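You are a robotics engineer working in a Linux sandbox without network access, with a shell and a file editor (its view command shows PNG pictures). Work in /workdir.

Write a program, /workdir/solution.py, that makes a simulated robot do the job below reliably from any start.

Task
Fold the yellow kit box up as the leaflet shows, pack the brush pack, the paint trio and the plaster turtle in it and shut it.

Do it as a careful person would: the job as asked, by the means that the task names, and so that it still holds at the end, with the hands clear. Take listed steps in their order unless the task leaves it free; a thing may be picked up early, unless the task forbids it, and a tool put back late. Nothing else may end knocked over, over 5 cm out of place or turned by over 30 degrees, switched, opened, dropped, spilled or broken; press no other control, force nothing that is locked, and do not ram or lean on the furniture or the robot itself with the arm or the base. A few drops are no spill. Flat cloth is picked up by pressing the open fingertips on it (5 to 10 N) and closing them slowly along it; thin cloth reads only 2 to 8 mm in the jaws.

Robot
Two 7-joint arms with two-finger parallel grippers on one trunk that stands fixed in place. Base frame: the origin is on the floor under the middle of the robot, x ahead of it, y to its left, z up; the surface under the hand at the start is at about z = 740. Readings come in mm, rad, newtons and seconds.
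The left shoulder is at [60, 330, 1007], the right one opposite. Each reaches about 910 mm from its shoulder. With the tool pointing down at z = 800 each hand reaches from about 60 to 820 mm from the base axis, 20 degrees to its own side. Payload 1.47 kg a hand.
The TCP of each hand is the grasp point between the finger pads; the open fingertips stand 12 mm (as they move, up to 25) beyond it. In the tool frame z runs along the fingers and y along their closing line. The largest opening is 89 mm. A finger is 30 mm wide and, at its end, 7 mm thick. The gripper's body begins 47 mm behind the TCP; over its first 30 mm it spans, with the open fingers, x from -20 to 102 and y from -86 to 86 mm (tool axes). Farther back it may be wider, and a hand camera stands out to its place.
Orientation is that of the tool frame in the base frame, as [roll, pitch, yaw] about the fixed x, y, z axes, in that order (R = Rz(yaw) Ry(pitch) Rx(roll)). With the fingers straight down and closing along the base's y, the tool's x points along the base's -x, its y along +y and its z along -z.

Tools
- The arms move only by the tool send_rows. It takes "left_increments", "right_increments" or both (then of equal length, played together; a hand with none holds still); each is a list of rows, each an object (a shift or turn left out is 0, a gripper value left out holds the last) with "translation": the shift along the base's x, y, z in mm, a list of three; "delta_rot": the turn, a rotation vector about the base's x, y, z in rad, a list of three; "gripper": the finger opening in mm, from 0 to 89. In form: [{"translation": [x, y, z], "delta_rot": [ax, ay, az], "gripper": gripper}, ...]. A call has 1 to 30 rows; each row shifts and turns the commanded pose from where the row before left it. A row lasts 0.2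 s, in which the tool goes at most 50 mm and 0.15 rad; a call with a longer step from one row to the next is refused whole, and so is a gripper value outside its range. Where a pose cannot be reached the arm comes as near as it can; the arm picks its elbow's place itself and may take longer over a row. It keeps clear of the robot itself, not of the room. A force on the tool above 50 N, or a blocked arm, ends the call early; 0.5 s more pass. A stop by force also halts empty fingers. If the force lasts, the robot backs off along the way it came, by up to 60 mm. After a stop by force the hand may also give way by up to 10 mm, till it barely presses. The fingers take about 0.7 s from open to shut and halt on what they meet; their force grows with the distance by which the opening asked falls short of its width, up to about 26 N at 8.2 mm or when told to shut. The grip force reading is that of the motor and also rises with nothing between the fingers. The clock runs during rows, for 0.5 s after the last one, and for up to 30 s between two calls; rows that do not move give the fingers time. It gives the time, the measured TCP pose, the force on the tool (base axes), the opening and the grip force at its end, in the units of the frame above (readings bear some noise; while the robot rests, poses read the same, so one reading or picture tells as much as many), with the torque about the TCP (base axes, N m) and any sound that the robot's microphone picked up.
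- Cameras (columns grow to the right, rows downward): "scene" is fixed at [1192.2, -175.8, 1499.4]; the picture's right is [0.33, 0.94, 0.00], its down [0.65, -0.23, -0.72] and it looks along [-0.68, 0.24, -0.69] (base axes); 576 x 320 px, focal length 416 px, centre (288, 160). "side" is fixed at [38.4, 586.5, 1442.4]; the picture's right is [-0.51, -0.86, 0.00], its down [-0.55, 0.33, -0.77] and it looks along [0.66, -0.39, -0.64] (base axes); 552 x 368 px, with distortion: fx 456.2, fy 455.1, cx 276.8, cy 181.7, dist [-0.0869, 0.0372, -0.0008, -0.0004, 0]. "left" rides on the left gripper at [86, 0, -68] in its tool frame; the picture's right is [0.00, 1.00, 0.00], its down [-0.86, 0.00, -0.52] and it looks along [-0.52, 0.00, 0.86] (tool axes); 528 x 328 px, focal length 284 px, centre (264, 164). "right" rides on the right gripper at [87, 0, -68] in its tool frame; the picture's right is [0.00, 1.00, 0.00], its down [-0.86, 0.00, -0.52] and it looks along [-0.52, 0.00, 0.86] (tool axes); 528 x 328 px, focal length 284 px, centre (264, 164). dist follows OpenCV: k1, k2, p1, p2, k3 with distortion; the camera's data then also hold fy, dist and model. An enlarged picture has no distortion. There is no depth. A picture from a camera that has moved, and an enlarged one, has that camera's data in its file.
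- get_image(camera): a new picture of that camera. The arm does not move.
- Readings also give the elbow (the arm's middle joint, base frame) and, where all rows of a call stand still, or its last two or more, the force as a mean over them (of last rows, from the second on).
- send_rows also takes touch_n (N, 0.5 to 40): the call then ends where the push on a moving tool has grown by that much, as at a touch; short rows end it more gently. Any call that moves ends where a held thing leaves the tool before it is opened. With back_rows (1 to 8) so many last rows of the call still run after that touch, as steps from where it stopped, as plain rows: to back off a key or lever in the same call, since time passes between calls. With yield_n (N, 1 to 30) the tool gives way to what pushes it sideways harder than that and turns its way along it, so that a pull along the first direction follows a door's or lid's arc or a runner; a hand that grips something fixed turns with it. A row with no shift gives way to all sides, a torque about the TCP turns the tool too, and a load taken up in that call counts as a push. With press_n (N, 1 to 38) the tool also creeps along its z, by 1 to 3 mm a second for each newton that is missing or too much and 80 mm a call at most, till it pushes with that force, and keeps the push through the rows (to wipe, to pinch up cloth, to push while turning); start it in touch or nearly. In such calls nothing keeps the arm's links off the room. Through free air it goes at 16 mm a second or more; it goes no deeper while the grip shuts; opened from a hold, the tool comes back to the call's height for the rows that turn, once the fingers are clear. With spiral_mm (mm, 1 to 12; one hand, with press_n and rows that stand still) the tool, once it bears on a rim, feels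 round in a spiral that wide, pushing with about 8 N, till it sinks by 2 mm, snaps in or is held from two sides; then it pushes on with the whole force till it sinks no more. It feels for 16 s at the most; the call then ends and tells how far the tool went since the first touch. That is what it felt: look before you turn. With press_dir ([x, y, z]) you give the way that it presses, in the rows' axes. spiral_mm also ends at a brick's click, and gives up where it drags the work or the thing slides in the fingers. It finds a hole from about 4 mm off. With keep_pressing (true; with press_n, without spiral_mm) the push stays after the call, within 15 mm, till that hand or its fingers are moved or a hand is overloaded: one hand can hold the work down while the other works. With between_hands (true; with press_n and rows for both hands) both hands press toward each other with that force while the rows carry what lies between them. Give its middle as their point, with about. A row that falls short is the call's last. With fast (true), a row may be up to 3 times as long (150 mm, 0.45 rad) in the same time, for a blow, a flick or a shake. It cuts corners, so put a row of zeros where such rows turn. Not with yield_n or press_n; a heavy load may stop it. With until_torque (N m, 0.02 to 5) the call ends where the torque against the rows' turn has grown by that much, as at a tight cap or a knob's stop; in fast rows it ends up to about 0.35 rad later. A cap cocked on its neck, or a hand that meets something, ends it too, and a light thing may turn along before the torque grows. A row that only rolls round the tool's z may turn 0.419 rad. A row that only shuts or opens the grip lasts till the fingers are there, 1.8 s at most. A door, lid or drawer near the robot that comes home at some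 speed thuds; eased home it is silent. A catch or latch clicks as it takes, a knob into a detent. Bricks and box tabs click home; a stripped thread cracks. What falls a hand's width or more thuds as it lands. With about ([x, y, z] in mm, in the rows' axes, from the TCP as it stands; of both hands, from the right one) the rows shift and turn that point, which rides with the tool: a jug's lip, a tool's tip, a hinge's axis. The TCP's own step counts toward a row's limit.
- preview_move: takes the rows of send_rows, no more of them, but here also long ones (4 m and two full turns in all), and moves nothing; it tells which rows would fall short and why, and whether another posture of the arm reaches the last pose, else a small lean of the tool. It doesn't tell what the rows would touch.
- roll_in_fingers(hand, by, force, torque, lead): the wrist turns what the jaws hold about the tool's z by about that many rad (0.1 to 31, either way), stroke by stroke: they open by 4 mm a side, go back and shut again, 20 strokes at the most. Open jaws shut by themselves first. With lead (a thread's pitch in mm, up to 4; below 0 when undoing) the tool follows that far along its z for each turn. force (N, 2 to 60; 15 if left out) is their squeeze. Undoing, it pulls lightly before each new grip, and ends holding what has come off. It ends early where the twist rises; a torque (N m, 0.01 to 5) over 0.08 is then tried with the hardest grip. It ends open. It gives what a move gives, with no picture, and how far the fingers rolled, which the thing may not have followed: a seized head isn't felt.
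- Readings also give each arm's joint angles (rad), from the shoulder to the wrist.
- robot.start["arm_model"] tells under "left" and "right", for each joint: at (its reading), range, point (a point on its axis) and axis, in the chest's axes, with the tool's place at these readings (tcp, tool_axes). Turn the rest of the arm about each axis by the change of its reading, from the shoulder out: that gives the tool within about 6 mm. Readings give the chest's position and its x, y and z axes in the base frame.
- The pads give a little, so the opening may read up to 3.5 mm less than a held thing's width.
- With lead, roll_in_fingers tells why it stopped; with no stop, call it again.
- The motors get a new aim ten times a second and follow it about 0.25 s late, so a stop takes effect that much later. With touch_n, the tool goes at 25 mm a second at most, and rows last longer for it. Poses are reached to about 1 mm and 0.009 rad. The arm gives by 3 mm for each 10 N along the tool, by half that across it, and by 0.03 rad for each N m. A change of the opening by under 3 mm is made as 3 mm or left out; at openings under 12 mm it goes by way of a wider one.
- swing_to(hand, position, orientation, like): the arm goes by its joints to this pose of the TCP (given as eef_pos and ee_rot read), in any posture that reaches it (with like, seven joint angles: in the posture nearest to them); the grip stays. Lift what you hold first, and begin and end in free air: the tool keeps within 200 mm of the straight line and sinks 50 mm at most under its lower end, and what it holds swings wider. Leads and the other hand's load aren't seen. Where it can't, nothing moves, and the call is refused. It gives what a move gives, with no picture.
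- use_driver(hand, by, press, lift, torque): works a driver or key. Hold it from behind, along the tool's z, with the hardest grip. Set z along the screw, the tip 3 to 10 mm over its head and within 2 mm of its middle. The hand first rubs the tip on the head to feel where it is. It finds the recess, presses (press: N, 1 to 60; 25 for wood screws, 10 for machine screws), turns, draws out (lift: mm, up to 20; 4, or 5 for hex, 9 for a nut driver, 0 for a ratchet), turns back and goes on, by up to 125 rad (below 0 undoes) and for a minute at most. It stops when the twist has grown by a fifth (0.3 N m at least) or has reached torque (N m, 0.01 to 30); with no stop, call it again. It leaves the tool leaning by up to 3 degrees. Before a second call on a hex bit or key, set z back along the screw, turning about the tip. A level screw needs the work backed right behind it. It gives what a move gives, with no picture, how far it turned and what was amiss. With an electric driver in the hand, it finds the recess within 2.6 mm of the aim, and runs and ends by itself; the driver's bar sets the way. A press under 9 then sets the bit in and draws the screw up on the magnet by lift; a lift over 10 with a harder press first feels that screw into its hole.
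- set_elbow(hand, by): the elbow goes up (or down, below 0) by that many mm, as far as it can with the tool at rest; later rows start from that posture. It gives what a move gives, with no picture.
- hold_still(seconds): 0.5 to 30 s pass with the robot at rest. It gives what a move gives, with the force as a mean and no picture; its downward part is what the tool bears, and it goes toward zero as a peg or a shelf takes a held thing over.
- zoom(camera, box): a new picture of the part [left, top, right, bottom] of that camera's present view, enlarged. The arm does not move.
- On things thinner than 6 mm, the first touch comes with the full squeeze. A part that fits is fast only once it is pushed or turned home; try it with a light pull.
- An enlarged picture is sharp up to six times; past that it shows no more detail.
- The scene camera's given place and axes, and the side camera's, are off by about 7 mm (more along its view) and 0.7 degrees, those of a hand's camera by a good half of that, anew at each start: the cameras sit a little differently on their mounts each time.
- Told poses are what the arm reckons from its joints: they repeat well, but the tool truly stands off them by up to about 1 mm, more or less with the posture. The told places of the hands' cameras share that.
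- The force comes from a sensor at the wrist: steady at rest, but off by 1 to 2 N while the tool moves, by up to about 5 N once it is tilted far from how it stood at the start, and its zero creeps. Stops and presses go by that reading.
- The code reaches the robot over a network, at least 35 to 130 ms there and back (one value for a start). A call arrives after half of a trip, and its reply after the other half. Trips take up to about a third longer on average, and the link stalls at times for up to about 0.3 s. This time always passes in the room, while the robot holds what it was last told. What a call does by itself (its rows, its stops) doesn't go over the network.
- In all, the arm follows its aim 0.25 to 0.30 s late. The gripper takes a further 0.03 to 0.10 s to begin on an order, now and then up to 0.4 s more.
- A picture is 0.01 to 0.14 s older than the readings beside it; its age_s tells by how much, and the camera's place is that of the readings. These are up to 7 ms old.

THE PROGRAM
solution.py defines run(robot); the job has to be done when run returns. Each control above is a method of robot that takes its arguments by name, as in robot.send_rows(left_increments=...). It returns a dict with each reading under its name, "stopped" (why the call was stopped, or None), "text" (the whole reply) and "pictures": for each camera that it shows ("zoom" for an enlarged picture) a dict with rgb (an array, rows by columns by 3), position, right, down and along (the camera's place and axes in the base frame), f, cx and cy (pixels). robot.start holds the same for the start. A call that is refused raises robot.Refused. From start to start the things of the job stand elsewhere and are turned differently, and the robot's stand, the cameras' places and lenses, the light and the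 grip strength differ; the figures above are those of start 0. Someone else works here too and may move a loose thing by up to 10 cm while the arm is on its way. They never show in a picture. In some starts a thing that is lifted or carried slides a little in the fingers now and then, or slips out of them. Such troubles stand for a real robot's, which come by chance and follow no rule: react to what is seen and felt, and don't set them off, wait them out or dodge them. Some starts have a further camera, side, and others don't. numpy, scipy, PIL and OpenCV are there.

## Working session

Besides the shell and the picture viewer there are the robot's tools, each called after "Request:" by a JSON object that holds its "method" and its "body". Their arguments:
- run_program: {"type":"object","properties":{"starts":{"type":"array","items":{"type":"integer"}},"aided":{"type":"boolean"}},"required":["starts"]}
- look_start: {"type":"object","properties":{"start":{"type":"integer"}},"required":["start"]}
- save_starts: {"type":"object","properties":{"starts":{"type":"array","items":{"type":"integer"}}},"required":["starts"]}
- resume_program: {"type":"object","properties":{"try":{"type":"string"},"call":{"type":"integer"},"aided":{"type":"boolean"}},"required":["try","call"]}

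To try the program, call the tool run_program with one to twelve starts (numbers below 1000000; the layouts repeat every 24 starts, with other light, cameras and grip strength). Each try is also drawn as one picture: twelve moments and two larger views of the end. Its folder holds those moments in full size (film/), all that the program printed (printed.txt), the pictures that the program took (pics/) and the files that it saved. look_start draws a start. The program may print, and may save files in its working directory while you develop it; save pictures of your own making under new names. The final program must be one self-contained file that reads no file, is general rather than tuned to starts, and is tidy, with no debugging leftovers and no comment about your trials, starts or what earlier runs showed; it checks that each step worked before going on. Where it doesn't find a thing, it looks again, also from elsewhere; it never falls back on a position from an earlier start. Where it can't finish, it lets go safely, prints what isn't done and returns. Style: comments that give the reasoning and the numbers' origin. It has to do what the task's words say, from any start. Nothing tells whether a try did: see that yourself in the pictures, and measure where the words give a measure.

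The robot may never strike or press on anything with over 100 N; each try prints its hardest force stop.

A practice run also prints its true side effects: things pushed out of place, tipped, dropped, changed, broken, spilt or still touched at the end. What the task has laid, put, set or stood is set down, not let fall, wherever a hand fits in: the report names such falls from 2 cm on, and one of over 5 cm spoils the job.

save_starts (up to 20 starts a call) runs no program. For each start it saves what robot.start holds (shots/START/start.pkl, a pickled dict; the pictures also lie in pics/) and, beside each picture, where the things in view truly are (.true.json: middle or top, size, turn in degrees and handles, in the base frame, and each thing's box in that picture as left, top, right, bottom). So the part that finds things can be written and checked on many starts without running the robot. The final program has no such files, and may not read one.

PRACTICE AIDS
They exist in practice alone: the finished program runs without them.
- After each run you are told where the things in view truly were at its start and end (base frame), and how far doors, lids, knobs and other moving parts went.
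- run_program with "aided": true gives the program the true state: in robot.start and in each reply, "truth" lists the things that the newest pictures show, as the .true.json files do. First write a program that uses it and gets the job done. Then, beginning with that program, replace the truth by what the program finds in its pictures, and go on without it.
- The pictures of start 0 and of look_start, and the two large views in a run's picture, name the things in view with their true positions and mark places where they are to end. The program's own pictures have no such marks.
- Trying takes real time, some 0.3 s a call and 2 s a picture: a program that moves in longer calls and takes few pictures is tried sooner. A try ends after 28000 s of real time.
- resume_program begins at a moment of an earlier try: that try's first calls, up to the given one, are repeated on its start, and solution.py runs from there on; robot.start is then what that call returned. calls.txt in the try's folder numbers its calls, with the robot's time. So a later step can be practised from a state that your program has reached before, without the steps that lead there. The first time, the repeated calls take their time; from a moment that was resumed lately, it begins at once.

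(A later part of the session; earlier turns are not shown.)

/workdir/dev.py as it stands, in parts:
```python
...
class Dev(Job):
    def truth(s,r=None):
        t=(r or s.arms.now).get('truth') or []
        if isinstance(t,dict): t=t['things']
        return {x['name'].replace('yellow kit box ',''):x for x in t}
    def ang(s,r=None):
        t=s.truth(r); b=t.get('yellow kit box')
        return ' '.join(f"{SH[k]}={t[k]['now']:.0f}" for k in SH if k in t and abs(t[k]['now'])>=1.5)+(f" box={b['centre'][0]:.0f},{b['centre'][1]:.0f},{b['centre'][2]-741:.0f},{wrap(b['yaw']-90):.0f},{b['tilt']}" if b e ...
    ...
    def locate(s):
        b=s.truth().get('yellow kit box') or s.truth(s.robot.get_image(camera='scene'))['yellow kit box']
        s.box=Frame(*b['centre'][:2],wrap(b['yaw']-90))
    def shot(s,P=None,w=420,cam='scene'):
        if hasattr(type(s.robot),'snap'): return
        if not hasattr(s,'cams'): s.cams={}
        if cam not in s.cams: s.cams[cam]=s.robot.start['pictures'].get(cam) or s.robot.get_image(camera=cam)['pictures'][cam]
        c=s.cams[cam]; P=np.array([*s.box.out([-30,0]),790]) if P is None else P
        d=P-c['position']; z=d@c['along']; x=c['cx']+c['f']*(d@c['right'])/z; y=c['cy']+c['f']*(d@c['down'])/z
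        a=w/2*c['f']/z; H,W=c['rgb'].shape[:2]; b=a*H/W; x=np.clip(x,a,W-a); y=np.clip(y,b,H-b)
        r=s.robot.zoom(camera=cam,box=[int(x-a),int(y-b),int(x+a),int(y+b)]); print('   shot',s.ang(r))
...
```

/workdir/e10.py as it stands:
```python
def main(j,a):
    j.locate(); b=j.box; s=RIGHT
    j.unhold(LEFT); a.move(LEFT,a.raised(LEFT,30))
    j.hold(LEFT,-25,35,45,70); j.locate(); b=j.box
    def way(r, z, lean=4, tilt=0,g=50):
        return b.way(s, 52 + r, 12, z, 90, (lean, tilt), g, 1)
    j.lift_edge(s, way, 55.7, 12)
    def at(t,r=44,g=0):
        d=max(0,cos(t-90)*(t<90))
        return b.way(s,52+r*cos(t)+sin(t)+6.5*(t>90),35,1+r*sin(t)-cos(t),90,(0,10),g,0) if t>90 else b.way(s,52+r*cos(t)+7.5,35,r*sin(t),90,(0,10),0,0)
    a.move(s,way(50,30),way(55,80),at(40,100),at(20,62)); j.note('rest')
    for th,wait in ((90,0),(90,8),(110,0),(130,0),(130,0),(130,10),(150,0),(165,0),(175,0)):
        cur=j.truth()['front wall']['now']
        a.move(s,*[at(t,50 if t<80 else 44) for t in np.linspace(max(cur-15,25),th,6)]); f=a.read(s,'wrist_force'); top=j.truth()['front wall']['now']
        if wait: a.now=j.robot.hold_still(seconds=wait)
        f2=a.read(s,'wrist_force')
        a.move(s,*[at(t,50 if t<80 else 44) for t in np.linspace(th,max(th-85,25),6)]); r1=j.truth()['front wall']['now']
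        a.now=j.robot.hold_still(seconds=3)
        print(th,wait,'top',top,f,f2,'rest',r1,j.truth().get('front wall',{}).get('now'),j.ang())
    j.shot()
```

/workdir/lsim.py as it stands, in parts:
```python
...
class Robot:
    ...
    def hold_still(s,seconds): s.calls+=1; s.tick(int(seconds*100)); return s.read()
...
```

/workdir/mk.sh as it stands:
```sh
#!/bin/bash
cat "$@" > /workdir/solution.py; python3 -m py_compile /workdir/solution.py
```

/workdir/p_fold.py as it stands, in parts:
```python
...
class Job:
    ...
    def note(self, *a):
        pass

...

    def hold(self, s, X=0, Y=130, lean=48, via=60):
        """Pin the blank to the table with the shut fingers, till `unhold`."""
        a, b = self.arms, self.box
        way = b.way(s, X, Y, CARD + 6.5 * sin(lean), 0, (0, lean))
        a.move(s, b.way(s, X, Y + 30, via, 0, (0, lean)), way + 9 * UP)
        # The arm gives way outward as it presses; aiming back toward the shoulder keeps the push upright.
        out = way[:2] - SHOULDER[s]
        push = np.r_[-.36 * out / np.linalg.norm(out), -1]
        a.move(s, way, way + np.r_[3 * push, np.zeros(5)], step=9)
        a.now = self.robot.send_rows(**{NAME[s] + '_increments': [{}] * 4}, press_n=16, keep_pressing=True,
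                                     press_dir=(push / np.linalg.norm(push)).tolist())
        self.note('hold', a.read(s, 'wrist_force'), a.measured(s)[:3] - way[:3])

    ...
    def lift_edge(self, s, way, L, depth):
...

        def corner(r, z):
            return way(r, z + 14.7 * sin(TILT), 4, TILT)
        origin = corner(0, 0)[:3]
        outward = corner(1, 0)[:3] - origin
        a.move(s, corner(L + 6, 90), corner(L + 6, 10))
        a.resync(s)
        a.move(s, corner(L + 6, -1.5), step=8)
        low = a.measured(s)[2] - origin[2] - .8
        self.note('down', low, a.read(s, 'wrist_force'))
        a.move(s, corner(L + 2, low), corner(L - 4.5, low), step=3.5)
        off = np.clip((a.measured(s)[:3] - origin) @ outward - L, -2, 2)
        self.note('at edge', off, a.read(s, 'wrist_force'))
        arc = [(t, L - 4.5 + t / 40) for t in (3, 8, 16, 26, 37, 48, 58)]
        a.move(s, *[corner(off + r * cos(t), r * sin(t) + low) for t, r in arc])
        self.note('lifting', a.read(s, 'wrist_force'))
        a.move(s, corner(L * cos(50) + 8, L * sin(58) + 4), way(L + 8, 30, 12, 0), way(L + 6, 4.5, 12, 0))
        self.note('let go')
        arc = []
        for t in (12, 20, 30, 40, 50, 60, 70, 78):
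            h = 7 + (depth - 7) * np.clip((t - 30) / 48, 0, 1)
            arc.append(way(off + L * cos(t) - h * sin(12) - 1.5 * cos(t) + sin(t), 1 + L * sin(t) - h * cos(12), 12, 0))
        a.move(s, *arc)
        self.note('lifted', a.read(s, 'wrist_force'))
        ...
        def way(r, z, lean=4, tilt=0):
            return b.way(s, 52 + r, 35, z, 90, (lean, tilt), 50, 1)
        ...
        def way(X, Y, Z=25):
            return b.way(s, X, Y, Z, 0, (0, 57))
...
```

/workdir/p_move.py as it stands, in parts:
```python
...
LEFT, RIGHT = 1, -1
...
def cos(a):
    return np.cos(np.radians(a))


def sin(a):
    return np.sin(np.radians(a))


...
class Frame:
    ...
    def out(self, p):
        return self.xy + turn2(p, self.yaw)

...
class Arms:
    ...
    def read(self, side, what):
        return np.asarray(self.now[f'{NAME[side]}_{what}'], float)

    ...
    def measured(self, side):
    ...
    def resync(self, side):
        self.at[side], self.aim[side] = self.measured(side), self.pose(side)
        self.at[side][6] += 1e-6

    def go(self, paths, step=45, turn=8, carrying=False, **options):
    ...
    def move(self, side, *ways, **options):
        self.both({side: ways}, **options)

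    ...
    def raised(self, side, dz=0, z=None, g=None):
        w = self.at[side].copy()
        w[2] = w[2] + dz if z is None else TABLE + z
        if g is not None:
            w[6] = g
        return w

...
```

Request:
{"method": "resume_program", "body": {"try": "023_start17", "call": 41, "aided": true}}

```text
start 17: the program ran to its end; ended at 172 s after 43 calls; force stops 0; side effects: kit box is still touched; picture: runs/024_start17/film.png
truly, at the start (base frame, mm): yellow kit box middle [646.0, -32.0, 741.0], turned 113.0 degrees; brush pack middle [734.0, -356.0, 748.0], turned -97.0 degrees; yellow kit box inside top [643.0, -33.0, 742.0], turned 113.0 degrees; paint trio middle [621.0, -321.0, 749.0], turned 135.0 degrees; plaster turtle middle [585.0, 272.0, 749.0], turned 16.0 degrees; yellow kit box right inner wall middle [577.0, 133.0, 741.0], turned to 0.0 degrees (shut 90.0, open 0.0); yellow kit box left lid wing middle [539.0, -189.0, 741.0], turned to 0.0 degrees (shut 90.0, open 0.0); yellow kit box tuck flap middle [430.0, -123.0, 741.0], turned to -0.0 degrees (shut 90.0, open 0.0); yellow kit box right back ear middle [531.0, 40.0, 741.0], turned to 0.0 degrees (shut 90.0, open 0.0); yellow kit box right lid wing middle [459.0, 1.0, 741.0], turned to 0.0 degrees (shut 90.0, open 0.0); yellow kit box right wall top middle [588.0, 106.0, 741.0], turned to 0.0 degrees (shut 90.0, open 0.0); yellow kit box lid middle [500.0, -94.0, 741.0], turned to -0.0 degrees (shut 90.0, open 0.0); yellow kit box right outer wall middle [600.0, 78.0, 741.0], turned to -0.0 degrees (shut 90.0, open 0.0); yellow kit box left back ear middle [618.0, -164.0, 741.0], turned to 0.0 degrees (shut 90.0, open 0.0); yellow kit box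 back wall middle [573.0, -63.0, 741.0], turned to -0.0 degrees (shut 90.0, open 0.0); yellow kit box right front ear middle [675.0, 101.0, 741.0], turned to -0.0 degrees (shut 90.0, open 0.0)
truly, at the end (base frame, mm): yellow kit box middle [510.0, 1.0, 741.0], turned 89.0 degrees; brush pack middle [734.0, -356.0, 748.0], turned -97.0 degrees; yellow kit box inside top [506.0, 1.0, 742.0], turned 89.0 degrees; paint trio middle [621.0, -321.0, 749.0], turned 135.0 degrees; plaster turtle middle [585.0, 272.0, 749.0], turned 16.0 degrees; yellow kit box back wall middle [439.0, 2.0, 762.0], turned to 47.4 degrees (shut 90.0, open 0.0); yellow kit box right back ear middle [441.0, 113.0, 760.0], turned to 0.2 degrees (shut 90.0, open 0.0); yellow kit box right outer wall middle [511.0, 120.0, 741.0], turned to 0.0 degrees (shut 90.0, open 0.0); yellow kit box front wall middle [590.0, 1.0, 741.0], turned to 0.1 degrees (shut 90.0, open 0.0); yellow kit box left front ear middle [587.0, -110.0, 741.0], turned to 0.4 degrees (shut 90.0, open 0.0); yellow kit box right wall top middle [512.0, 151.0, 741.0], turned to 1.1 degrees (shut 90.0, open 0.0); yellow kit box left outer wall middle [509.0, -118.0, 741.0], turned to 0.4 degrees (shut 90.0, open 0.0); yellow kit box right front ear middle [590.0, 112.0, 741.0], turned to 0.0 degrees (shut 90.0, open 0.0); yellow kit box lid middle [386.0, 3.0, 820.0], turned to 0.4 degrees (shut 90.0, open 0.0); yellow kit box right lid wing middle [386.0, 106.0, 821.0], turned to 0.4 degrees (shut 90.0, open 0.0); yellow kit box right inner wall middle [512.0, 180.0, 742.0], turned to 0.3 degrees (shut 90.0, open 0.0)
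truly, parts that move: yellow kit box right inner wall turns from 90 (shut) to 0 (open) degrees: 0 at the start, 0 to 0.3 on the way, 0.3 at the end; yellow kit box left lid wing turns from 90 (shut) to 0 (open) degrees: 0 at the start, 0 to 0.2 on the way, 0.2 at the end; yellow kit box tuck flap turns from 90 (shut) to 0 (open) degrees: -0 at the start, -30.5 to 77.8 on the way, 3.5 at the end; yellow kit box right back ear turns from 90 (shut) to 0 (open) degrees: 0 at the start, 0 to 0.2 on the way, 0.2 at the end; yellow kit box right lid wing turns from 90 (shut) to 0 (open) degrees: 0 at the start, 0 to 0.4 on the way, 0.4 at the end; yellow kit box right wall top turns from 90 (shut) to 0 (open) degrees: 0 at the start, 0 to 2.1 on the way, 1.1 at the end; yellow kit box lid turns from 90 (shut) to 0 (open) degrees: -0 at the start, -0 to 6.8 on the way, 0.4 at the end; yellow kit box right outer wall turns from 90 (shut) to 0 (open) degrees: -0 at the start, -1.2 to -0 on the way, 0 at the end
75 hold [-1.5  0.9 18.8] [ 0.7 -0.7 -0.4] | B=48 box=511,2,0,0,0
78 down 0.2733407484717645 [-0.1 -0.4  2.7] | B=48 box=511,2,0,0,0
79 at edge -1.3718799818901317 [ 5.1 -0.2 -0.4] | B=48 box=510,2,0,0,0
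81 lifting [ 0.4  0.3 -0.3] | B=48 box=509,1,0,0,0
83 let go | B=48 box=509,1,0,-1,0
86 lifted [ 0.3 -0.3 -0.3] | B=48 box=509,1,0,-1,0
88 rest | B=48 box=509,1,0,-1,0
90 0 top 0.1 [ 0.  -0.7 -0.1] [ 0.  -0.7 -0.1] rest 0.1 0.1 B=48 box=509,1,0,-1,0
90 8 top 0.1 [ 0.  -0.5  0.1] [ 0.1 -0.4  0. ] rest 0.1 0.1 B=48 box=510,1,0,-1,0
110 0 top 0.1 [ 0.3 -0.2 -0.2] [ 0.3 -0.2 -0.2] rest 0.1 0.1 B=48 box=510,1,0,-1,0
130 0 top 0.1 [ 0.1 -0.2 -0.2] [ 0.1 -0.2 -0.2] rest 0.1 0.1 B=47 box=510,1,0,-1,0
130 0 top 0.1 [ 0.1 -0.4 -0.1] [ 0.1 -0.4 -0.1] rest 0.1 0.1 B=47 box=510,1,0,-1,0
130 10 top 0.1 [ 0.1 -0.1  0.1] [ 0.  -0.1 -0.2] rest 0.1 0.1 B=47 box=510,1,0,-1,0
150 0 top 0.1 [-0.2  0.  -0.4] [-0.2  0.  -0.4] rest 0.1 0.1 B=47 box=510,1,0,-1,0
165 0 top 0.1 [ 0.2 -0.3 -0.3] [ 0.2 -0.3 -0.3] rest 0.1 0.1 B=47 box=510,1,0,-1,0
175 0 top 0.1 [ 0.3 -0.3  0. ] [ 0.3 -0.3  0. ] rest 0.1 0.1 B=47 box=510,1,0,-1,0
   shot B=47 box=510,1,0,-1,0
```

```bash
cd /workdir && cat > e11.py <<'E'
def main(j,a):
    j.locate(); b=j.box; s=RIGHT; L=54.5
    def trial(tilt,lean,g,press,pre):
        def W(r,z): return b.way(s,52+r+(6.5 if g==0 else 0),10,z+14.7*sin(tilt),90,(lean,tilt),g,1)
        o=W(0,0)[:3]; u=W(1,0)[:3]-o
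        def st():
            d=a.measured(s)[:3]-o; f=a.read(s,'wrist_force')-f0; return np.array([d@u-L,d[2],f@u,f[2]])
        a.move(s,W(L+7,16)); a.resync(s); f0=a.read(s,'wrist_force')
        a.move(s,W(L+7,-1.5),step=8); s0=st(); low=s0[1]
        a.move(s,W(L+2,low-press),W(L-pre,low-press),step=4); s1=st()
        a.move(s,*[W((L-pre)*cos(t),(L-pre)*sin(t)+low) for t in (4,12,23)]); s2=st()
        t0=a.now['t']; out=[]
        for k in range(9):
            out.append(j.truth()['front wall']['now'])
            if out[-1]<3: break
            a.now=j.robot.hold_still(seconds=.5 if k<4 else 1)
        print(dict(tilt=tilt,lean=lean,g=g,press=press,pre=pre),s0,s1,s2,out,f"{a.now['t']-t0:.1f}",j.ang())
        a.move(s,W(L+9,20))
    a.move(s,b.way(s,120,10,60,90,(4,18),50,1))
    for p in [(18,4,50,2.5,4.5),(18,4,50,4,4.5),(35,4,50,3,4.5),(8,4,50,3,4.5),(18,2,70,3,4.5),(18,12,50,3,4.5),(18,4,50,3,3),(18,4,50,3,7),(0,-4,0,3,4.5),(18,-4,0,3,4.5),(18,-20,0,3,4.5),(0,-20,0,3,4.5)]:
        trial(*p); j.locate(); b=j.box
E
./mk.sh p_move.py p_fold.py dev.py e11.py; tail -n +40 runs/024_start17/calls.txt | head -12 | tr '\n' ';'
```

```text
40 67.2 s send_rows;41 68.9 s send_rows;42 69.9 s send_rows;43 70.8 s send_rows;44 72.2 s send_rows;45 73.2 s send_rows;46 74.6 s send_rows;47 76.6 s send_rows;48 77.5 s send_rows;49 78.9 s send_rows;50 81.0 s send_rows;51 83.3 s send_rows;
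```

Request:
{"method": "resume_program", "body": {"try": "024_start17", "call": 46, "aided": true}}

```text
start 17: the program ran to its end; ended at 259 s after 143 calls; force stops 0; side effects: kit box is still touched; picture: runs/025_start17/film.png
truly, at the start (base frame, mm): yellow kit box middle [646.0, -32.0, 741.0], turned 113.0 degrees; brush pack middle [734.0, -356.0, 748.0], turned -97.0 degrees; yellow kit box inside top [643.0, -33.0, 742.0], turned 113.0 degrees; paint trio middle [621.0, -321.0, 749.0], turned 135.0 degrees; plaster turtle middle [585.0, 272.0, 749.0], turned 16.0 degrees; yellow kit box right inner wall middle [577.0, 133.0, 741.0], turned to 0.0 degrees (shut 90.0, open 0.0); yellow kit box left lid wing middle [539.0, -189.0, 741.0], turned to 0.0 degrees (shut 90.0, open 0.0); yellow kit box tuck flap middle [430.0, -123.0, 741.0], turned to -0.0 degrees (shut 90.0, open 0.0); yellow kit box right back ear middle [531.0, 40.0, 741.0], turned to 0.0 degrees (shut 90.0, open 0.0); yellow kit box right lid wing middle [459.0, 1.0, 741.0], turned to 0.0 degrees (shut 90.0, open 0.0); yellow kit box right wall top middle [588.0, 106.0, 741.0], turned to 0.0 degrees (shut 90.0, open 0.0); yellow kit box lid middle [500.0, -94.0, 741.0], turned to -0.0 degrees (shut 90.0, open 0.0); yellow kit box right outer wall middle [600.0, 78.0, 741.0], turned to -0.0 degrees (shut 90.0, open 0.0); yellow kit box left back ear middle [618.0, -164.0, 741.0], turned to 0.0 degrees (shut 90.0, open 0.0); yellow kit box back wall middle [573.0, -63.0, 741.0], turned to -0.0 degrees (shut 90.0, open 0.0); yellow kit box right front ear middle [675.0, 101.0, 741.0], turned to -0.0 degrees (shut 90.0, open 0.0)
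truly, at the end (base frame, mm): yellow kit box middle [494.0, -1.0, 741.0], turned 80.0 degrees; brush pack middle [734.0, -356.0, 748.0], turned -97.0 degrees; yellow kit box inside top [490.0, 0.0, 742.0], turned 80.0 degrees; paint trio middle [621.0, -321.0, 749.0], turned 135.0 degrees; plaster turtle middle [585.0, 272.0, 749.0], turned 16.0 degrees; yellow kit box front wall middle [572.0, -15.0, 748.0], turned to 15.2 degrees (shut 90.0, open 0.0); yellow kit box back wall middle [424.0, 12.0, 761.0], turned to 45.5 degrees (shut 90.0, open 0.0); yellow kit box right outer wall middle [516.0, 116.0, 741.0], turned to 0.3 degrees (shut 90.0, open 0.0); yellow kit box right back ear middle [445.0, 121.0, 760.0], turned to 0.2 degrees (shut 90.0, open 0.0); yellow kit box right wall top middle [521.0, 146.0, 741.0], turned to 0.6 degrees (shut 90.0, open 0.0); yellow kit box right front ear middle [590.0, 95.0, 748.0], turned to 0.0 degrees (shut 90.0, open 0.0); yellow kit box left front ear middle [550.0, -124.0, 748.0], turned to 0.3 degrees (shut 90.0, open 0.0); yellow kit box right inner wall middle [527.0, 175.0, 742.0], turned to 0.2 degrees (shut 90.0, open 0.0); yellow kit box lid middle [370.0, 22.0, 817.0], turned to 0.2 degrees (shut 90.0, open 0.0); yellow kit box right lid wing middle [387.0, 124.0, 818.0], turned to 0.3 degrees (shut 90.0, open 0.0); yellow kit box left outer wall middle [473.0, -118.0, 741.0], turned to 0.5 degrees (shut 90.0, open 0.0)
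truly, parts that move: yellow kit box right inner wall turns from 90 (shut) to 0 (open) degrees: 0 at the start, 0 to 0.3 on the way, 0.2 at the end; yellow kit box left lid wing turns from 90 (shut) to 0 (open) degrees: 0 at the start, 0 to 0 on the way, 0 at the end; yellow kit box tuck flap turns from 90 (shut) to 0 (open) degrees: -0 at the start, -0 to 3.5 on the way, 3.5 at the end; yellow kit box right back ear turns from 90 (shut) to 0 (open) degrees: 0 at the start, 0 to 0.2 on the way, 0.2 at the end; yellow kit box right lid wing turns from 90 (shut) to 0 (open) degrees: 0 at the start, 0 to 0.4 on the way, 0.3 at the end; yellow kit box right wall top turns from 90 (shut) to 0 (open) degrees: 0 at the start, 0 to 2 on the way, 0.6 at the end; yellow kit box lid turns from 90 (shut) to 0 (open) degrees: -0 at the start, -0 to 0.6 on the way, 0.2 at the end; yellow kit box right outer wall turns from 90 (shut) to 0 (open) degrees: -0 at the start, -0.1 to 0.3 on the way, 0.3 at the end
{'tilt': 18, 'lean': 4, 'g': 50, 'press': 2.5, 'pre': 4.5} [ 7.8  1.1 -0.3  3.3] [0.  1.2 5.7 1.3] [-8.5 21.4 -0.1  0.2] [-0.0] 0.0 B=47 box=509,1,0,-1,0
{'tilt': 18, 'lean': 4, 'g': 50, 'press': 4, 'pre': 4.5} [ 8.3  1.  -0.3  3.9] [0.4 0.9 5.1 3. ] [-8.4 20.  -0.4  0. ] [-0.0] 0.0 B=47 box=508,1,0,-1,0
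{'tilt': 35, 'lean': 4, 'g': 50, 'press': 3, 'pre': 4.5} [ 7.9  1.  -1.1  3.4] [0.7 1.2 6.  1.7] [-8.8 20.6 -0.1 -0.1] [1.2] 0.0 B=47 box=507,1,0,-2,0
{'tilt': 8, 'lean': 4, 'g': 50, 'press': 3, 'pre': 4.5} [ 7.5  1.1 -0.7  3. ] [0.4 0.9 6.3 1.3] [-8.2 21.1  0.1 -0.4] [3.2, 3.2, 3.2, 3.2, 3.2, 3.2, 3.2, 3.2, 3.2] 12.0 F=3 B=47 box=506,0,0,-3,0
resume 1
{'tilt': 18, 'lean': 2, 'g': 70, 'press': 3, 'pre': 4.5} [ 7.7  0.7 -0.5  3.5] [-0.1  0.6  5.4  2.4] [-4.8 20.8  5.1 -0.4] [24.2, 24.2, 24.2, 24.2, 24.2, 24.2, 24.2, 24.2, 24.2] 12.1 F=24 B=47 box=505,0,0,-4,0
{'tilt': 18, 'lean': 12, 'g': 50, 'press': 3, 'pre': 4.5} [7.6 1.4 0.2 3.5] [-0.7  1.7  3.9  3. ] [-7.5 21.1  3.1 -1.3] [30.7, 30.8, 30.8, 30.9, 30.9, 30.9, 30.9, 30.9, 30.9] 12.1 F=31 B=47 box=505,0,0,-4,0
{'tilt': 18, 'lean': 4, 'g': 50, 'press': 3, 'pre': 3} [ 8.   1.3 -0.4  3.6] [-0.1  1.1  1.9  3.4] [-7.1 20.6  1.6 -1.2] [31.0, 30.6, 30.5, 30.5, 30.5, 30.5, 30.5, 30.5, 30.5] 12.1 F=30 B=47 box=505,0,0,-4,0
{'tilt': 18, 'lean': 4, 'g': 50, 'press': 3, 'pre': 7} [ 7.7  1.  -1.2  4.1] [-1.2  0.9  6.7  1.7] [-8.  19.8  4.  -0.4] [31.8, 32.1, 32.1, 32.1, 32.1, 32.1, 32.1, 32.1, 32.1] 12.0 F=32 B=47 box=505,0,0,-4,0
{'tilt': 0, 'lean': -4, 'g': 0, 'press': 3, 'pre': 4.5} [7.5 0.9 0.2 3.6] [ 3.4  2.3 11.5  2. ] [-4.8 22.   5.6  0.7] [34.0, 34.1, 34.1, 34.2, 34.2, 34.2, 34.2, 34.2, 34.2] 12.0 F=34 B=46 box=501,0,0,-6,0
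{'tilt': 18, 'lean': -4, 'g': 0, 'press': 3, 'pre': 4.5} [ 7.6  1.2 -0.8  4.7] [ 4.9  2.5 10.2  2.4] [-4.4 22.   4.7  0.8] [37.3, 37.4, 37.4, 37.4, 37.4, 37.4, 37.4, 37.4, 37.4] 12.1 F=37 B=46 box=499,-1,0,-7,0
{'tilt': 18, 'lean': -20, 'g': 0, 'press': 3, 'pre': 4.5} [ 7.3  2.  -2.   5.4] [1.8 2.2 7.7 1.8] [-5.3 22.7  5.   1.5] [28.9, 28.9, 28.9, 28.9, 28.8, 28.8, 28.8, 28.7, 28.7] 12.0 F=29 B=46 box=499,-1,0,-8,0
{'tilt': 0, 'lean': -20, 'g': 0, 'press': 3, 'pre': 4.5} [9.5 2.  3.3 3.5] [-3.4  1.9  1.2  3.2] [-8.2 21.3  2.4 -0.3] [23.9, 23.9, 23.9, 23.9, 23.9, 23.9, 23.9, 23.9, 23.9] 12.1 F=24 B=46 box=494,-1,0,-10,0
```

```bash
cd /workdir && cat > e11.py <<'E'
def main(j,a):
    j.locate(); b=j.box; s=RIGHT; L=54.5
    def trial(tilt,lean,g,press,pre,Y=10,ts=(0,1.5,3,6,9,12,15,18)):
        def W(r,z): return b.way(s,52+r+(6.5 if g==0 else 0),Y,z+14.7*sin(tilt),90,(lean,tilt),g,1)
        o=W(0,0)[:3]; u=W(1,0)[:3]-o
        def st():
            d=a.measured(s)[:3]-o; f=a.read(s,'wrist_force')-f0; t=j.truth()['front wall']['now']
            return np.array([d@u-L*cos(t),d[1],d[2],f@u,f[1],f[2],t,L*sin(t)-d[2]+low])
        a.move(s,W(L+7,16)); a.resync(s); f0=a.read(s,'wrist_force'); low=0
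        a.move(s,W(L+7,-1.5),step=8); s0=st(); low=s0[2]
        a.move(s,W(L+2,low-press),W(L-pre,low-press),step=4); s1=st()
        print(dict(tilt=tilt,lean=lean,g=g,press=press,pre=pre),s0,s1)
        for t in ts:
            a.go({s:[W((L-pre)*cos(t),(L-pre)*sin(t)+low-(1.2 if t==0 else 0))]},carrying=True); x=st(); print('   ',x,a.now['stopped'] or '')
            if t>4 and x[6]<1: break
        a.move(s,W(L+9,20)); print(j.ang())
    a.move(s,b.way(s,120,10,60,90,(4,18),50,1))
    for p in [(18,4,50,3,4.5),(18,4,50,3,2.5),(18,-4,0,3,3),(0,-4,0,3,3),(18,-20,0,3,3),(18,4,50,3,3,45)]:
        trial(*p); j.locate(); b=j.box
E
./mk.sh p_move.py p_fold.py dev.py e11.py
```

```text
(no output)
```

Request:
{"method": "resume_program", "body": {"try": "024_start17", "call": 46, "aided": true}}

```text
start 17: the program ran to its end; ended at 140 s after 67 calls; force stops 0; side effects: kit box is still touched; picture: runs/026_start17/film.png
truly, at the start (base frame, mm): yellow kit box middle [646.0, -32.0, 741.0], turned 113.0 degrees; brush pack middle [734.0, -356.0, 748.0], turned -97.0 degrees; yellow kit box inside top [643.0, -33.0, 742.0], turned 113.0 degrees; paint trio middle [621.0, -321.0, 749.0], turned 135.0 degrees; plaster turtle middle [585.0, 272.0, 749.0], turned 16.0 degrees; yellow kit box right inner wall middle [577.0, 133.0, 741.0], turned to 0.0 degrees (shut 90.0, open 0.0); yellow kit box left lid wing middle [539.0, -189.0, 741.0], turned to 0.0 degrees (shut 90.0, open 0.0); yellow kit box tuck flap middle [430.0, -123.0, 741.0], turned to -0.0 degrees (shut 90.0, open 0.0); yellow kit box right back ear middle [531.0, 40.0, 741.0], turned to 0.0 degrees (shut 90.0, open 0.0); yellow kit box right lid wing middle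 [459.0, 1.0, 741.0], turned to 0.0 degrees (shut 90.0, open 0.0); yellow kit box right wall top middle [588.0, 106.0, 741.0], turned to 0.0 degrees (shut 90.0, open 0.0); yellow kit box lid middle [500.0, -94.0, 741.0], turned to -0.0 degrees (shut 90.0, open 0.0); yellow kit box right outer wall middle [600.0, 78.0, 741.0], turned to -0.0 degrees (shut 90.0, open 0.0); yellow kit box left back ear middle [618.0, -164.0, 741.0], turned to 0.0 degrees (shut 90.0, open 0.0); yellow kit box back wall middle [573.0, -63.0, 741.0], turned to -0.0 degrees (shut 90.0, open 0.0); yellow kit box right front ear middle [675.0, 101.0, 741.0], turned to -0.0 degrees (shut 90.0, open 0.0)
truly, at the end (base frame, mm): yellow kit box middle [506.0, 0.0, 741.0], turned 87.0 degrees; brush pack middle [734.0, -356.0, 748.0], turned -97.0 degrees; yellow kit box inside top [502.0, 0.0, 742.0], turned 87.0 degrees; paint trio middle [621.0, -321.0, 749.0], turned 135.0 degrees; plaster turtle middle [585.0, 272.0, 749.0], turned 16.0 degrees; yellow kit box back wall middle [435.0, 4.0, 762.0], turned to 47.1 degrees (shut 90.0, open 0.0); yellow kit box front wall middle [585.0, -4.0, 742.0], turned to 1.4 degrees (shut 90.0, open 0.0); yellow kit box right back ear middle [442.0, 115.0, 760.0], turned to 0.2 degrees (shut 90.0, open 0.0); yellow kit box right outer wall middle [512.0, 119.0, 741.0], turned to 0.0 degrees (shut 90.0, open 0.0); yellow kit box left front ear middle [578.0, -115.0, 742.0], turned to 0.4 degrees (shut 90.0, open 0.0); yellow kit box right wall top middle [514.0, 149.0, 741.0], turned to 1.1 degrees (shut 90.0, open 0.0); yellow kit box right front ear middle [590.0, 107.0, 742.0], turned to 0.0 degrees (shut 90.0, open 0.0); yellow kit box left outer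 wall middle [500.0, -119.0, 741.0], turned to 0.4 degrees (shut 90.0, open 0.0); yellow kit box lid middle [382.0, 7.0, 820.0], turned to 0.5 degrees (shut 90.0, open 0.0); yellow kit box right lid wing middle [386.0, 110.0, 821.0], turned to 0.4 degrees (shut 90.0, open 0.0); yellow kit box right inner wall middle [515.0, 179.0, 742.0], turned to 0.3 degrees (shut 90.0, open 0.0)
truly, parts that move: yellow kit box right inner wall turns from 90 (shut) to 0 (open) degrees: 0 at the start, 0 to 0.3 on the way, 0.3 at the end; yellow kit box left lid wing turns from 90 (shut) to 0 (open) degrees: 0 at the start, 0 to 0 on the way, 0 at the end; yellow kit box tuck flap turns from 90 (shut) to 0 (open) degrees: -0 at the start, -0 to -0 on the way, -0 at the end; yellow kit box right back ear turns from 90 (shut) to 0 (open) degrees: 0 at the start, 0 to 0.2 on the way, 0.2 at the end; yellow kit box right lid wing turns from 90 (shut) to 0 (open) degrees: 0 at the start, 0 to 0.4 on the way, 0.4 at the end; yellow kit box right wall top turns from 90 (shut) to 0 (open) degrees: 0 at the start, 0 to 1.2 on the way, 1.1 at the end; yellow kit box lid turns from 90 (shut) to 0 (open) degrees: -0 at the start, -0 to 0.6 on the way, 0.5 at the end; yellow kit box right outer wall turns from 90 (shut) to 0 (open) degrees: -0 at the start, -0 to -0 on the way, 0 at the end
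 
B=47 box=509,2,0,-1,0
{'tilt': 18, 'lean': 4, 'g': 50, 'press': 3, 'pre': 2.5} [ 7.7 -0.7  0.7 -0.2 -0.8  3.3 -0.  -0.7] [ 1.  -0.8  1.1  3.2  0.1  2.  -0.  -0.4]
    [ 0.9 -0.8  1.1  4.3  0.4  0.5  0.  -0.4] 
    [ 0.5 -1.   3.6  4.6  0.3 -0.2  2.5 -0.5] 
    [ 0.5 -1.3  4.8  5.1  0.3 -0.2  3.7 -0.5] 
    [ 0.3 -1.6  6.6  4.9 -0.2 -0.6  5.8 -0.4] 
    [ 0.2 -1.7  9.2  4.7  0.3 -0.6  8.3 -0.6] 
    [-0.  -1.7 11.4  4.5 -0.1 -1.2 10.8 -0.4] 
    [ -4.6  -0.2  13.8   0.7  -0.3  -0.2  -0.  -13. ] 
B=47 box=508,1,0,-1,0
{'tilt': 18, 'lean': -4, 'g': 0, 'press': 3, 'pre': 3} [ 7.7 -0.9  1.  -1.1 -0.9  4.6 -0.  -1. ] [ 1.4 -1.6  1.   4.7  0.1  3.6 -0.   0. ]
    [ 0.4 -2.1  1.   4.8  0.3  1.1 -0.  -0.1] 
    [ 0.3 -2.6  2.6  5.2  0.2  0.   1.5 -0.3] 
    [ 0.1 -2.6  3.6  4.1 -0.8  0.1  2.9  0.1] 
    [ 0.1 -2.8  6.3  4.6 -0.3 -0.6  5.6 -0.1] 
    [ 0.1 -2.8  8.7  4.8 -0.3 -0.3  8.  -0.2] 
    [-0.2 -3.  11.4  4.3 -0.3 -0.7 10.9 -0.2] 
    [-0.4 -3.2 13.7  5.2 -0.5 -0.7 13.3 -0.2] 
    [-1.2 -3.2 16.   4.  -1.2 -0.5 14.6 -1.3] 
B=47 box=507,1,0,-2,0
{'tilt': 0, 'lean': -4, 'g': 0, 'press': 3, 'pre': 3} [ 8.1 -2.   1.  -0.7 -0.9  4.3 -0.  -1. ] [ 0.2 -1.8  1.9  2.7  0.6  4.4 -0.  -0.9]
    [-0.  -1.9  2.4  2.4  0.   3.8 -0.  -1.4] 
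    [-1.7 -1.8  2.8  1.4  0.2  2.5 -0.  -1.8] 
    [-2.2 -2.3  3.1  0.1  0.1 -0.2 -0.  -2.1] 
    [-2.7 -2.4  6.3  0.2  0.1 -0.3 -0.  -5.3] 
B=47 box=507,1,0,-2,0
{'tilt': 18, 'lean': -20, 'g': 0, 'press': 3, 'pre': 3} [ 7.5 -1.6  2.2 -2.1 -1.   4.8 -0.  -2.2] [ 1.1 -1.6  2.2  4.6  0.7  1.4  0.  -0. ]
    [ 0.1 -2.4  2.3  4.5 -0.3 -0.1  0.1 -0.1] 
    [-0.1 -2.5  4.4  4.5  0.2 -0.3  2.3 -0.1] 
    [ 0.1 -2.6  5.1  3.9 -0.4 -0.5  2.9 -0.2] 
    [-0.1 -2.5  7.5  4.  -0.7 -0.9  5.6 -0. ] 
    [ 0.  -2.6 10.1  3.5 -0.5 -1.3  8.4 -0. ] 
    [-0.4 -2.7 12.9  4.2 -1.1 -0.8 11.2 -0.2] 
    [-0.5 -2.9 15.3  4.6 -1.1 -0.5 13.8 -0.2] 
    [-0.8 -3.1 17.8  4.8 -0.7 -0.9 16.3 -0.4] 
B=47 box=506,0,0,-3,0
{'tilt': 18, 'lean': 4, 'g': 50, 'press': 3, 'pre': 3} [ 8.5 -2.9  0.8 -1.  -0.4  3.   0.2 -0.6] [ 1.3 -3.1  1.   3.9  0.   1.8  0.2 -0.1]
    [ 1.1 -3.3  1.1  3.9  0.   0.7  0.2 -0.1] 
    [ 0.9 -3.5  3.7  4.2  0.3 -0.3  2.8 -0.2] 
    [ 0.6 -3.9  4.5  4.2 -0.2 -0.2  3.6 -0.3] 
    [ 0.3 -3.9  6.2  3.9 -0.4 -0.8  5.5 -0.2] 
    [ 0.3 -4.   9.3  3.3 -0.4 -0.8  8.5 -0.4] 
    [-3.5 -2.8 11.  -0.3  0.4 -0.7  1.4 -8.9] 
    [ -4.1  -2.6  13.7   0.   -0.3  -0.3   1.4 -11.6] 
    [ -5.   -2.7  16.4  -0.3   0.   -0.3   1.4 -14.3] 
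B=47 box=506,0,0,-3,0
```

```bash
cd /workdir
python3 - <<'E'
s=open('p_fold.py').read()
s=s.replace("def hold(self, s, X=0, Y=130, lean=48, via=60):","def hold(self, s, X=0, Y=130, lean=48, via=60, force=16):").replace("press_n=16,","press_n=force,")
s=s.replace("way + np.r_[3 * push, np.zeros(5)], step=9)","way + np.r_[force / 4 * push, np.zeros(5)], step=9)")
i=s.index("        low = a.measured(s)[2] - origin[2] - .8"); k=s.index("        self.note('lifting'")
s=s[:i]+'''        low = a.measured(s)[2] - origin[2]
        self.note('down', low, a.read(s, 'wrist_force'))
        a.move(s, corner(L + 2, low - 2.5), corner(L - 5, low - 2.5), step=4)
        off = np.clip((a.measured(s)[:3] - origin) @ outward - L, -2.5, 2.5)
        self.note('at edge', off, a.read(s, 'wrist_force'))
        arc = [(t, L - 6.5 + t / 26) for t in (0, 4, 10, 18, 27, 37, 48, 58)]
        a.move(s, *[corner(off + r * cos(t), r * sin(t) + low - 2 * (t == 0)) for t, r in arc])
'''+s[k:]
open('p_fold.py','w').write(s)
s=open('e10.py').read()
s=s.replace("j.hold(LEFT,-25,35,45,70)","j.hold(LEFT,-25,30,45,70,30)").replace("52 + r, 12,","52 + r, 9,").replace("55.7, 12)","55, 12)\n    assert j.truth()['front wall']['now']>40")
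open('e10.py','w').write(s)
E
./mk.sh p_move.py p_fold.py dev.py e10.py
```

```text
(no output)
```

Request:
{"method": "resume_program", "body": {"try": "023_start17", "call": 41, "aided": true}}

```text
start 17: the program ran to its end; ended at 172 s after 43 calls; force stops 0; side effects: kit box is still touched; kit box front is still touched; picture: runs/027_start17/film.png
truly, at the start (base frame, mm): yellow kit box middle [646.0, -32.0, 741.0], turned 113.0 degrees; brush pack middle [734.0, -356.0, 748.0], turned -97.0 degrees; yellow kit box inside top [643.0, -33.0, 742.0], turned 113.0 degrees; paint trio middle [621.0, -321.0, 749.0], turned 135.0 degrees; plaster turtle middle [585.0, 272.0, 749.0], turned 16.0 degrees; yellow kit box right inner wall middle [577.0, 133.0, 741.0], turned to 0.0 degrees (shut 90.0, open 0.0); yellow kit box left lid wing middle [539.0, -189.0, 741.0], turned to 0.0 degrees (shut 90.0, open 0.0); yellow kit box tuck flap middle [430.0, -123.0, 741.0], turned to -0.0 degrees (shut 90.0, open 0.0); yellow kit box right back ear middle [531.0, 40.0, 741.0], turned to 0.0 degrees (shut 90.0, open 0.0); yellow kit box right lid wing middle [459.0, 1.0, 741.0], turned to 0.0 degrees (shut 90.0, open 0.0); yellow kit box right wall top middle [588.0, 106.0, 741.0], turned to 0.0 degrees (shut 90.0, open 0.0); yellow kit box lid middle [500.0, -94.0, 741.0], turned to -0.0 degrees (shut 90.0, open 0.0); yellow kit box right outer wall middle [600.0, 78.0, 741.0], turned to -0.0 degrees (shut 90.0, open 0.0); yellow kit box left back ear middle [618.0, -164.0, 741.0], turned to 0.0 degrees (shut 90.0, open 0.0); yellow kit box back wall middle [573.0, -63.0, 741.0], turned to -0.0 degrees (shut 90.0, open 0.0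); yellow kit box right front ear middle [675.0, 101.0, 741.0], turned to -0.0 degrees (shut 90.0, open 0.0)
truly, at the end (base frame, mm): yellow kit box middle [511.0, 2.0, 741.0], turned 90.0 degrees; brush pack middle [734.0, -356.0, 748.0], turned -97.0 degrees; yellow kit box inside top [507.0, 2.0, 742.0], turned 90.0 degrees; paint trio middle [621.0, -321.0, 749.0], turned 135.0 degrees; plaster turtle middle [585.0, 272.0, 749.0], turned 16.0 degrees; yellow kit box front wall middle [559.0, 2.0, 768.0], turned to 97.6 degrees (shut 90.0, open 0.0); yellow kit box back wall middle [440.0, 2.0, 762.0], turned to 47.6 degrees (shut 90.0, open 0.0); yellow kit box right back ear middle [442.0, 113.0, 760.0], turned to 0.2 degrees (shut 90.0, open 0.0); yellow kit box right outer wall middle [511.0, 121.0, 741.0], turned to 0.0 degrees (shut 90.0, open 0.0); yellow kit box left front ear middle [568.0, -107.0, 768.0], turned to -22.8 degrees (shut 90.0, open 0.0); yellow kit box right front ear middle [568.0, 111.0, 768.0], turned to -22.8 degrees (shut 90.0, open 0.0); yellow kit box right wall top middle [511.0, 151.0, 741.0], turned to 1.1 degrees (shut 90.0, open 0.0); yellow kit box left outer wall middle [511.0, -117.0, 741.0], turned to 0.0 degrees (shut 90.0, open 0.0); yellow kit box lid middle [387.0, 2.0, 820.0], turned to 0.5 degrees (shut 90.0, open 0.0); yellow kit box right lid wing middle [387.0, 105.0, 821.0], turned to 0.4 degrees (shut 90.0, open 0.0); yellow kit box right inner wall middle [511.0, 181.0, 742.0], turned to 0.2 degrees (shut 90.0, open 0.0)
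truly, parts that move: yellow kit box right inner wall turns from 90 (shut) to 0 (open) degrees: 0 at the start, 0 to 0.3 on the way, 0.2 at the end; yellow kit box left lid wing turns from 90 (shut) to 0 (open) degrees: 0 at the start, 0 to 0 on the way, 0 at the end; yellow kit box tuck flap turns from 90 (shut) to 0 (open) degrees: -0 at the start, -0 to 3.5 on the way, 3.5 at the end; yellow kit box right back ear turns from 90 (shut) to 0 (open) degrees: 0 at the start, 0 to 0.2 on the way, 0.2 at the end; yellow kit box right lid wing turns from 90 (shut) to 0 (open) degrees: 0 at the start, 0 to 0.4 on the way, 0.4 at the end; yellow kit box right wall top turns from 90 (shut) to 0 (open) degrees: 0 at the start, 0 to 2 on the way, 1.1 at the end; yellow kit box lid turns from 90 (shut) to 0 (open) degrees: -0 at the start, -0 to 0.6 on the way, 0.5 at the end; yellow kit box right outer wall turns from 90 (shut) to 0 (open) degrees: -0 at the start, -0.1 to 0.2 on the way, 0 at the end
74 hold [-5.   1.7 34.9] [ 0.4 -0.5 -0.4] | B=48 box=511,2,0,0,0
77 down 0.9329956983581269 [-0.8 -1.   2.6] | B=48 box=511,2,0,0,0
79 at edge -0.2863597404925713 [ 6.3  1.4 -0.1] | B=48 box=511,2,0,0,0
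81 lifting [ 0.1  0.1 -0.3] | F=7 B=48 box=510,2,0,0,0
83 let go | F=7 B=48 box=510,2,0,0,0
85 lifted [ 1.6 -0.7 -1.2] | F=77 B=48 box=510,2,0,0,0
88 rest | F=36 B=48 box=511,2,0,0,0
90 0 top 95.4 [ 1.5 -0.5  0.5] [ 1.5 -0.5  0.5] rest 46.5 46.5 F=46 B=48 box=511,2,0,0,0
90 8 top 96.7 [ 1.9  0.8 -0.2] [ 1.7 -0.1  0. ] rest 55.5 55.5 F=56 B=48 box=511,2,0,0,0
110 0 top 113.8 [ 1.7 -0.9  0. ] [ 1.7 -0.9  0. ] rest 59.2 59.2 F=59 B=48 box=511,2,0,0,0
130 0 top 129.7 [ 1.8 -0.2  0.1] [ 1.8 -0.2  0.1] rest 65.2 65.2 F=65 B=48 box=511,2,0,0,0
130 0 top 129.3 [2.  0.4 0.7] [2.  0.4 0.7] rest 68.3 68.2 F=68 B=48 box=511,2,0,0,0
130 10 top 130.0 [ 2.5 -0.4  0.2] [ 2.2 -0.5  0.9] rest 77.1 77.1 F=77 B=48 box=511,2,0,0,0
150 0 top 142.5 [ 5.4 -0.4  3.7] [ 5.4 -0.4  3.7] rest 80.2 80.0 F=80 B=48 box=511,2,0,0,0
165 0 top 147.8 [ 3.4 -3.  15. ] [ 3.4 -3.  15. ] rest 89.2 89.3 LFe=-9 RFe=-9 F=89 B=48 box=511,2,0,0,0
175 0 top 152.7 [ 2.  -3.7 21.4] [ 2.  -3.7 21.4] rest 97.3 97.6 LFe=-23 RFe=-23 F=98 B=48 box=511,2,0,0,0
   shot LFe=-23 RFe=-23 F=98 B=48 box=511,2,0,0,0
```

```bash
cd /workdir && sed -n 46,56p runs/027_start17/calls.txt | tr '\n' ';'
cat > e10.py <<'E'
def main(j,a):
    j.locate(); b=j.box; s=RIGHT
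    def at(t,r=44,g=0):
        return b.way(s,52+r*cos(t)+sin(t)+6.5*(t>90),35,1+r*sin(t)-cos(t),90,(0,10),g,0) if t>90 else b.way(s,52+r*cos(t)+7.5,35,r*sin(t),90,(0,10),0,0)
    for th,wait in ((135,0),(135,3),(135,6),(135,10),(135,20),(135,30),(135,30)):
        cur=j.truth()['front wall']['now']
        a.move(s,*[at(t,50 if t<80 else 44) for t in np.linspace(max(cur-15,25),th,6)]); f=a.read(s,'wrist_force'); top=j.truth()['front wall']['now']
        if wait: a.now=j.robot.hold_still(seconds=wait)
        f2=a.read(s,'wrist_force')
        a.move(s,*[at(t,50 if t<80 else 44) for t in np.linspace(th,max(cur-15,45),6)]); r1=j.truth()['front wall']['now']
        print(th,wait,'top',top,f,f2,'rest',r1,j.ang())
    a.now=j.robot.hold_still(seconds=20); j.note('later')
    a.move(s,a.raised(s,z=90)); j.shot()
E
./mk.sh p_move.py p_fold.py dev.py e10.py
```

```text
46 74.5 s send_rows;47 76.4 s send_rows;48 77.4 s send_rows;49 78.8 s send_rows;50 81.0 s send_rows;51 82.6 s send_rows;52 84.7 s send_rows;53 87.5 s send_rows;54 89.3 s send_rows;55 91.9 s send_rows;56 95.4 s hold_still;
```

Request:
{"method": "resume_program", "body": {"try": "027_start17", "call": 53, "aided": true}}

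```text
start 17: the program ran to its end; ended at 238 s after 24 calls; force stops 0; side effects: kit box is still touched; picture: runs/028_start17/film.png
truly, at the start (base frame, mm): yellow kit box middle [646.0, -32.0, 741.0], turned 113.0 degrees; brush pack middle [734.0, -356.0, 748.0], turned -97.0 degrees; yellow kit box inside top [643.0, -33.0, 742.0], turned 113.0 degrees; paint trio middle [621.0, -321.0, 749.0], turned 135.0 degrees; plaster turtle middle [585.0, 272.0, 749.0], turned 16.0 degrees; yellow kit box right inner wall middle [577.0, 133.0, 741.0], turned to 0.0 degrees (shut 90.0, open 0.0); yellow kit box left lid wing middle [539.0, -189.0, 741.0], turned to 0.0 degrees (shut 90.0, open 0.0); yellow kit box tuck flap middle [430.0, -123.0, 741.0], turned to -0.0 degrees (shut 90.0, open 0.0); yellow kit box right back ear middle [531.0, 40.0, 741.0], turned to 0.0 degrees (shut 90.0, open 0.0); yellow kit box right lid wing middle [459.0, 1.0, 741.0], turned to 0.0 degrees (shut 90.0, open 0.0); yellow kit box right wall top middle [588.0, 106.0, 741.0], turned to 0.0 degrees (shut 90.0, open 0.0); yellow kit box lid middle [500.0, -94.0, 741.0], turned to -0.0 degrees (shut 90.0, open 0.0); yellow kit box right outer wall middle [600.0, 78.0, 741.0], turned to -0.0 degrees (shut 90.0, open 0.0); yellow kit box left back ear middle [618.0, -164.0, 741.0], turned to 0.0 degrees (shut 90.0, open 0.0); yellow kit box back wall middle [573.0, -63.0, 741.0], turned to -0.0 degrees (shut 90.0, open 0.0); yellow kit box right front ear middle [675.0, 101.0, 741.0], turned to -0.0 degrees (shut 90.0, open 0.0)
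truly, at the end (base frame, mm): yellow kit box middle [511.0, 2.0, 741.0], turned 90.0 degrees; brush pack middle [734.0, -356.0, 748.0], turned -97.0 degrees; yellow kit box inside top [507.0, 2.0, 742.0], turned 90.0 degrees; paint trio middle [621.0, -321.0, 749.0], turned 135.0 degrees; plaster turtle middle [585.0, 272.0, 749.0], turned 16.0 degrees; yellow kit box back wall middle [440.0, 2.0, 762.0], turned to 47.5 degrees (shut 90.0, open 0.0); yellow kit box right back ear middle [442.0, 113.0, 760.0], turned to 0.2 degrees (shut 90.0, open 0.0); yellow kit box right outer wall middle [512.0, 121.0, 741.0], turned to 0.1 degrees (shut 90.0, open 0.0); yellow kit box front wall middle [568.0, 2.0, 768.0], turned to 80.3 degrees (shut 90.0, open 0.0); yellow kit box right front ear middle [568.0, 113.0, 767.0], turned to -0.0 degrees (shut 90.0, open 0.0); yellow kit box right wall top middle [512.0, 151.0, 741.0], turned to 1.0 degrees (shut 90.0, open 0.0); yellow kit box left front ear middle [567.0, -109.0, 767.0], turned to 0.1 degrees (shut 90.0, open 0.0); yellow kit box lid middle [387.0, 2.0, 820.0], turned to 0.4 degrees (shut 90.0, open 0.0); yellow kit box right lid wing middle [387.0, 106.0, 821.0], turned to 0.3 degrees (shut 90.0, open 0.0); yellow kit box right inner wall middle [512.0, 181.0, 742.0], turned to 0.2 degrees (shut 90.0, open 0.0); yellow kit box left outer wall middle [511.0, -117.0, 741.0], turned to 0.0 degrees (shut 90.0, open 0.0)
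truly, parts that move: yellow kit box right inner wall turns from 90 (shut) to 0 (open) degrees: 0 at the start, 0 to 0.3 on the way, 0.2 at the end; yellow kit box left lid wing turns from 90 (shut) to 0 (open) degrees: 0 at the start, 0 to 0 on the way, 0 at the end; yellow kit box tuck flap turns from 90 (shut) to 0 (open) degrees: -0 at the start, -0 to 3.5 on the way, 3.5 at the end; yellow kit box right back ear turns from 90 (shut) to 0 (open) degrees: 0 at the start, 0 to 0.2 on the way, 0.2 at the end; yellow kit box right lid wing turns from 90 (shut) to 0 (open) degrees: 0 at the start, 0 to 0.4 on the way, 0.3 at the end; yellow kit box right wall top turns from 90 (shut) to 0 (open) degrees: 0 at the start, 0 to 2 on the way, 1 at the end; yellow kit box lid turns from 90 (shut) to 0 (open) degrees: -0 at the start, -0 to 0.6 on the way, 0.4 at the end; yellow kit box right outer wall turns from 90 (shut) to 0 (open) degrees: -0 at the start, -0.1 to 0.2 on the way, 0.1 at the end
135 0 top 135.4 [ 2.3 -0.9  0.8] [ 2.3 -0.9  0.8] rest 67.9 F=68 B=48 box=511,2,0,0,0
135 3 top 135.3 [1.8 0.2 0.7] [0.9 0.6 1.1] rest 77.5 F=78 B=48 box=511,2,0,0,0
135 6 top 135.3 [ 1.8 -0.7  0.4] [ 1.1 -0.6  1.2] rest 80.1 F=80 B=48 box=511,2,0,0,0
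135 10 top 135.5 [ 1.5 -0.1  0.1] [1.1 0.2 0.4] rest 80.2 F=80 B=48 box=511,2,0,0,0
135 20 top 135.3 [1.3 0.4 0.6] [0.9 0.1 1.3] rest 80.3 F=80 B=48 box=511,2,0,0,0
135 30 top 135.1 [ 1.2 -0.8  1.6] [ 1.1 -0.6  1.6] rest 80.3 F=80 B=48 box=511,2,0,0,0
135 30 top 135.2 [ 2.2 -0.5  0.7] [ 1.2 -0.4  0.8] rest 80.3 F=80 B=48 box=511,2,0,0,0
236 later | F=80 B=48 box=511,2,0,0,0
   shot F=80 B=48 box=511,2,0,0,0
```

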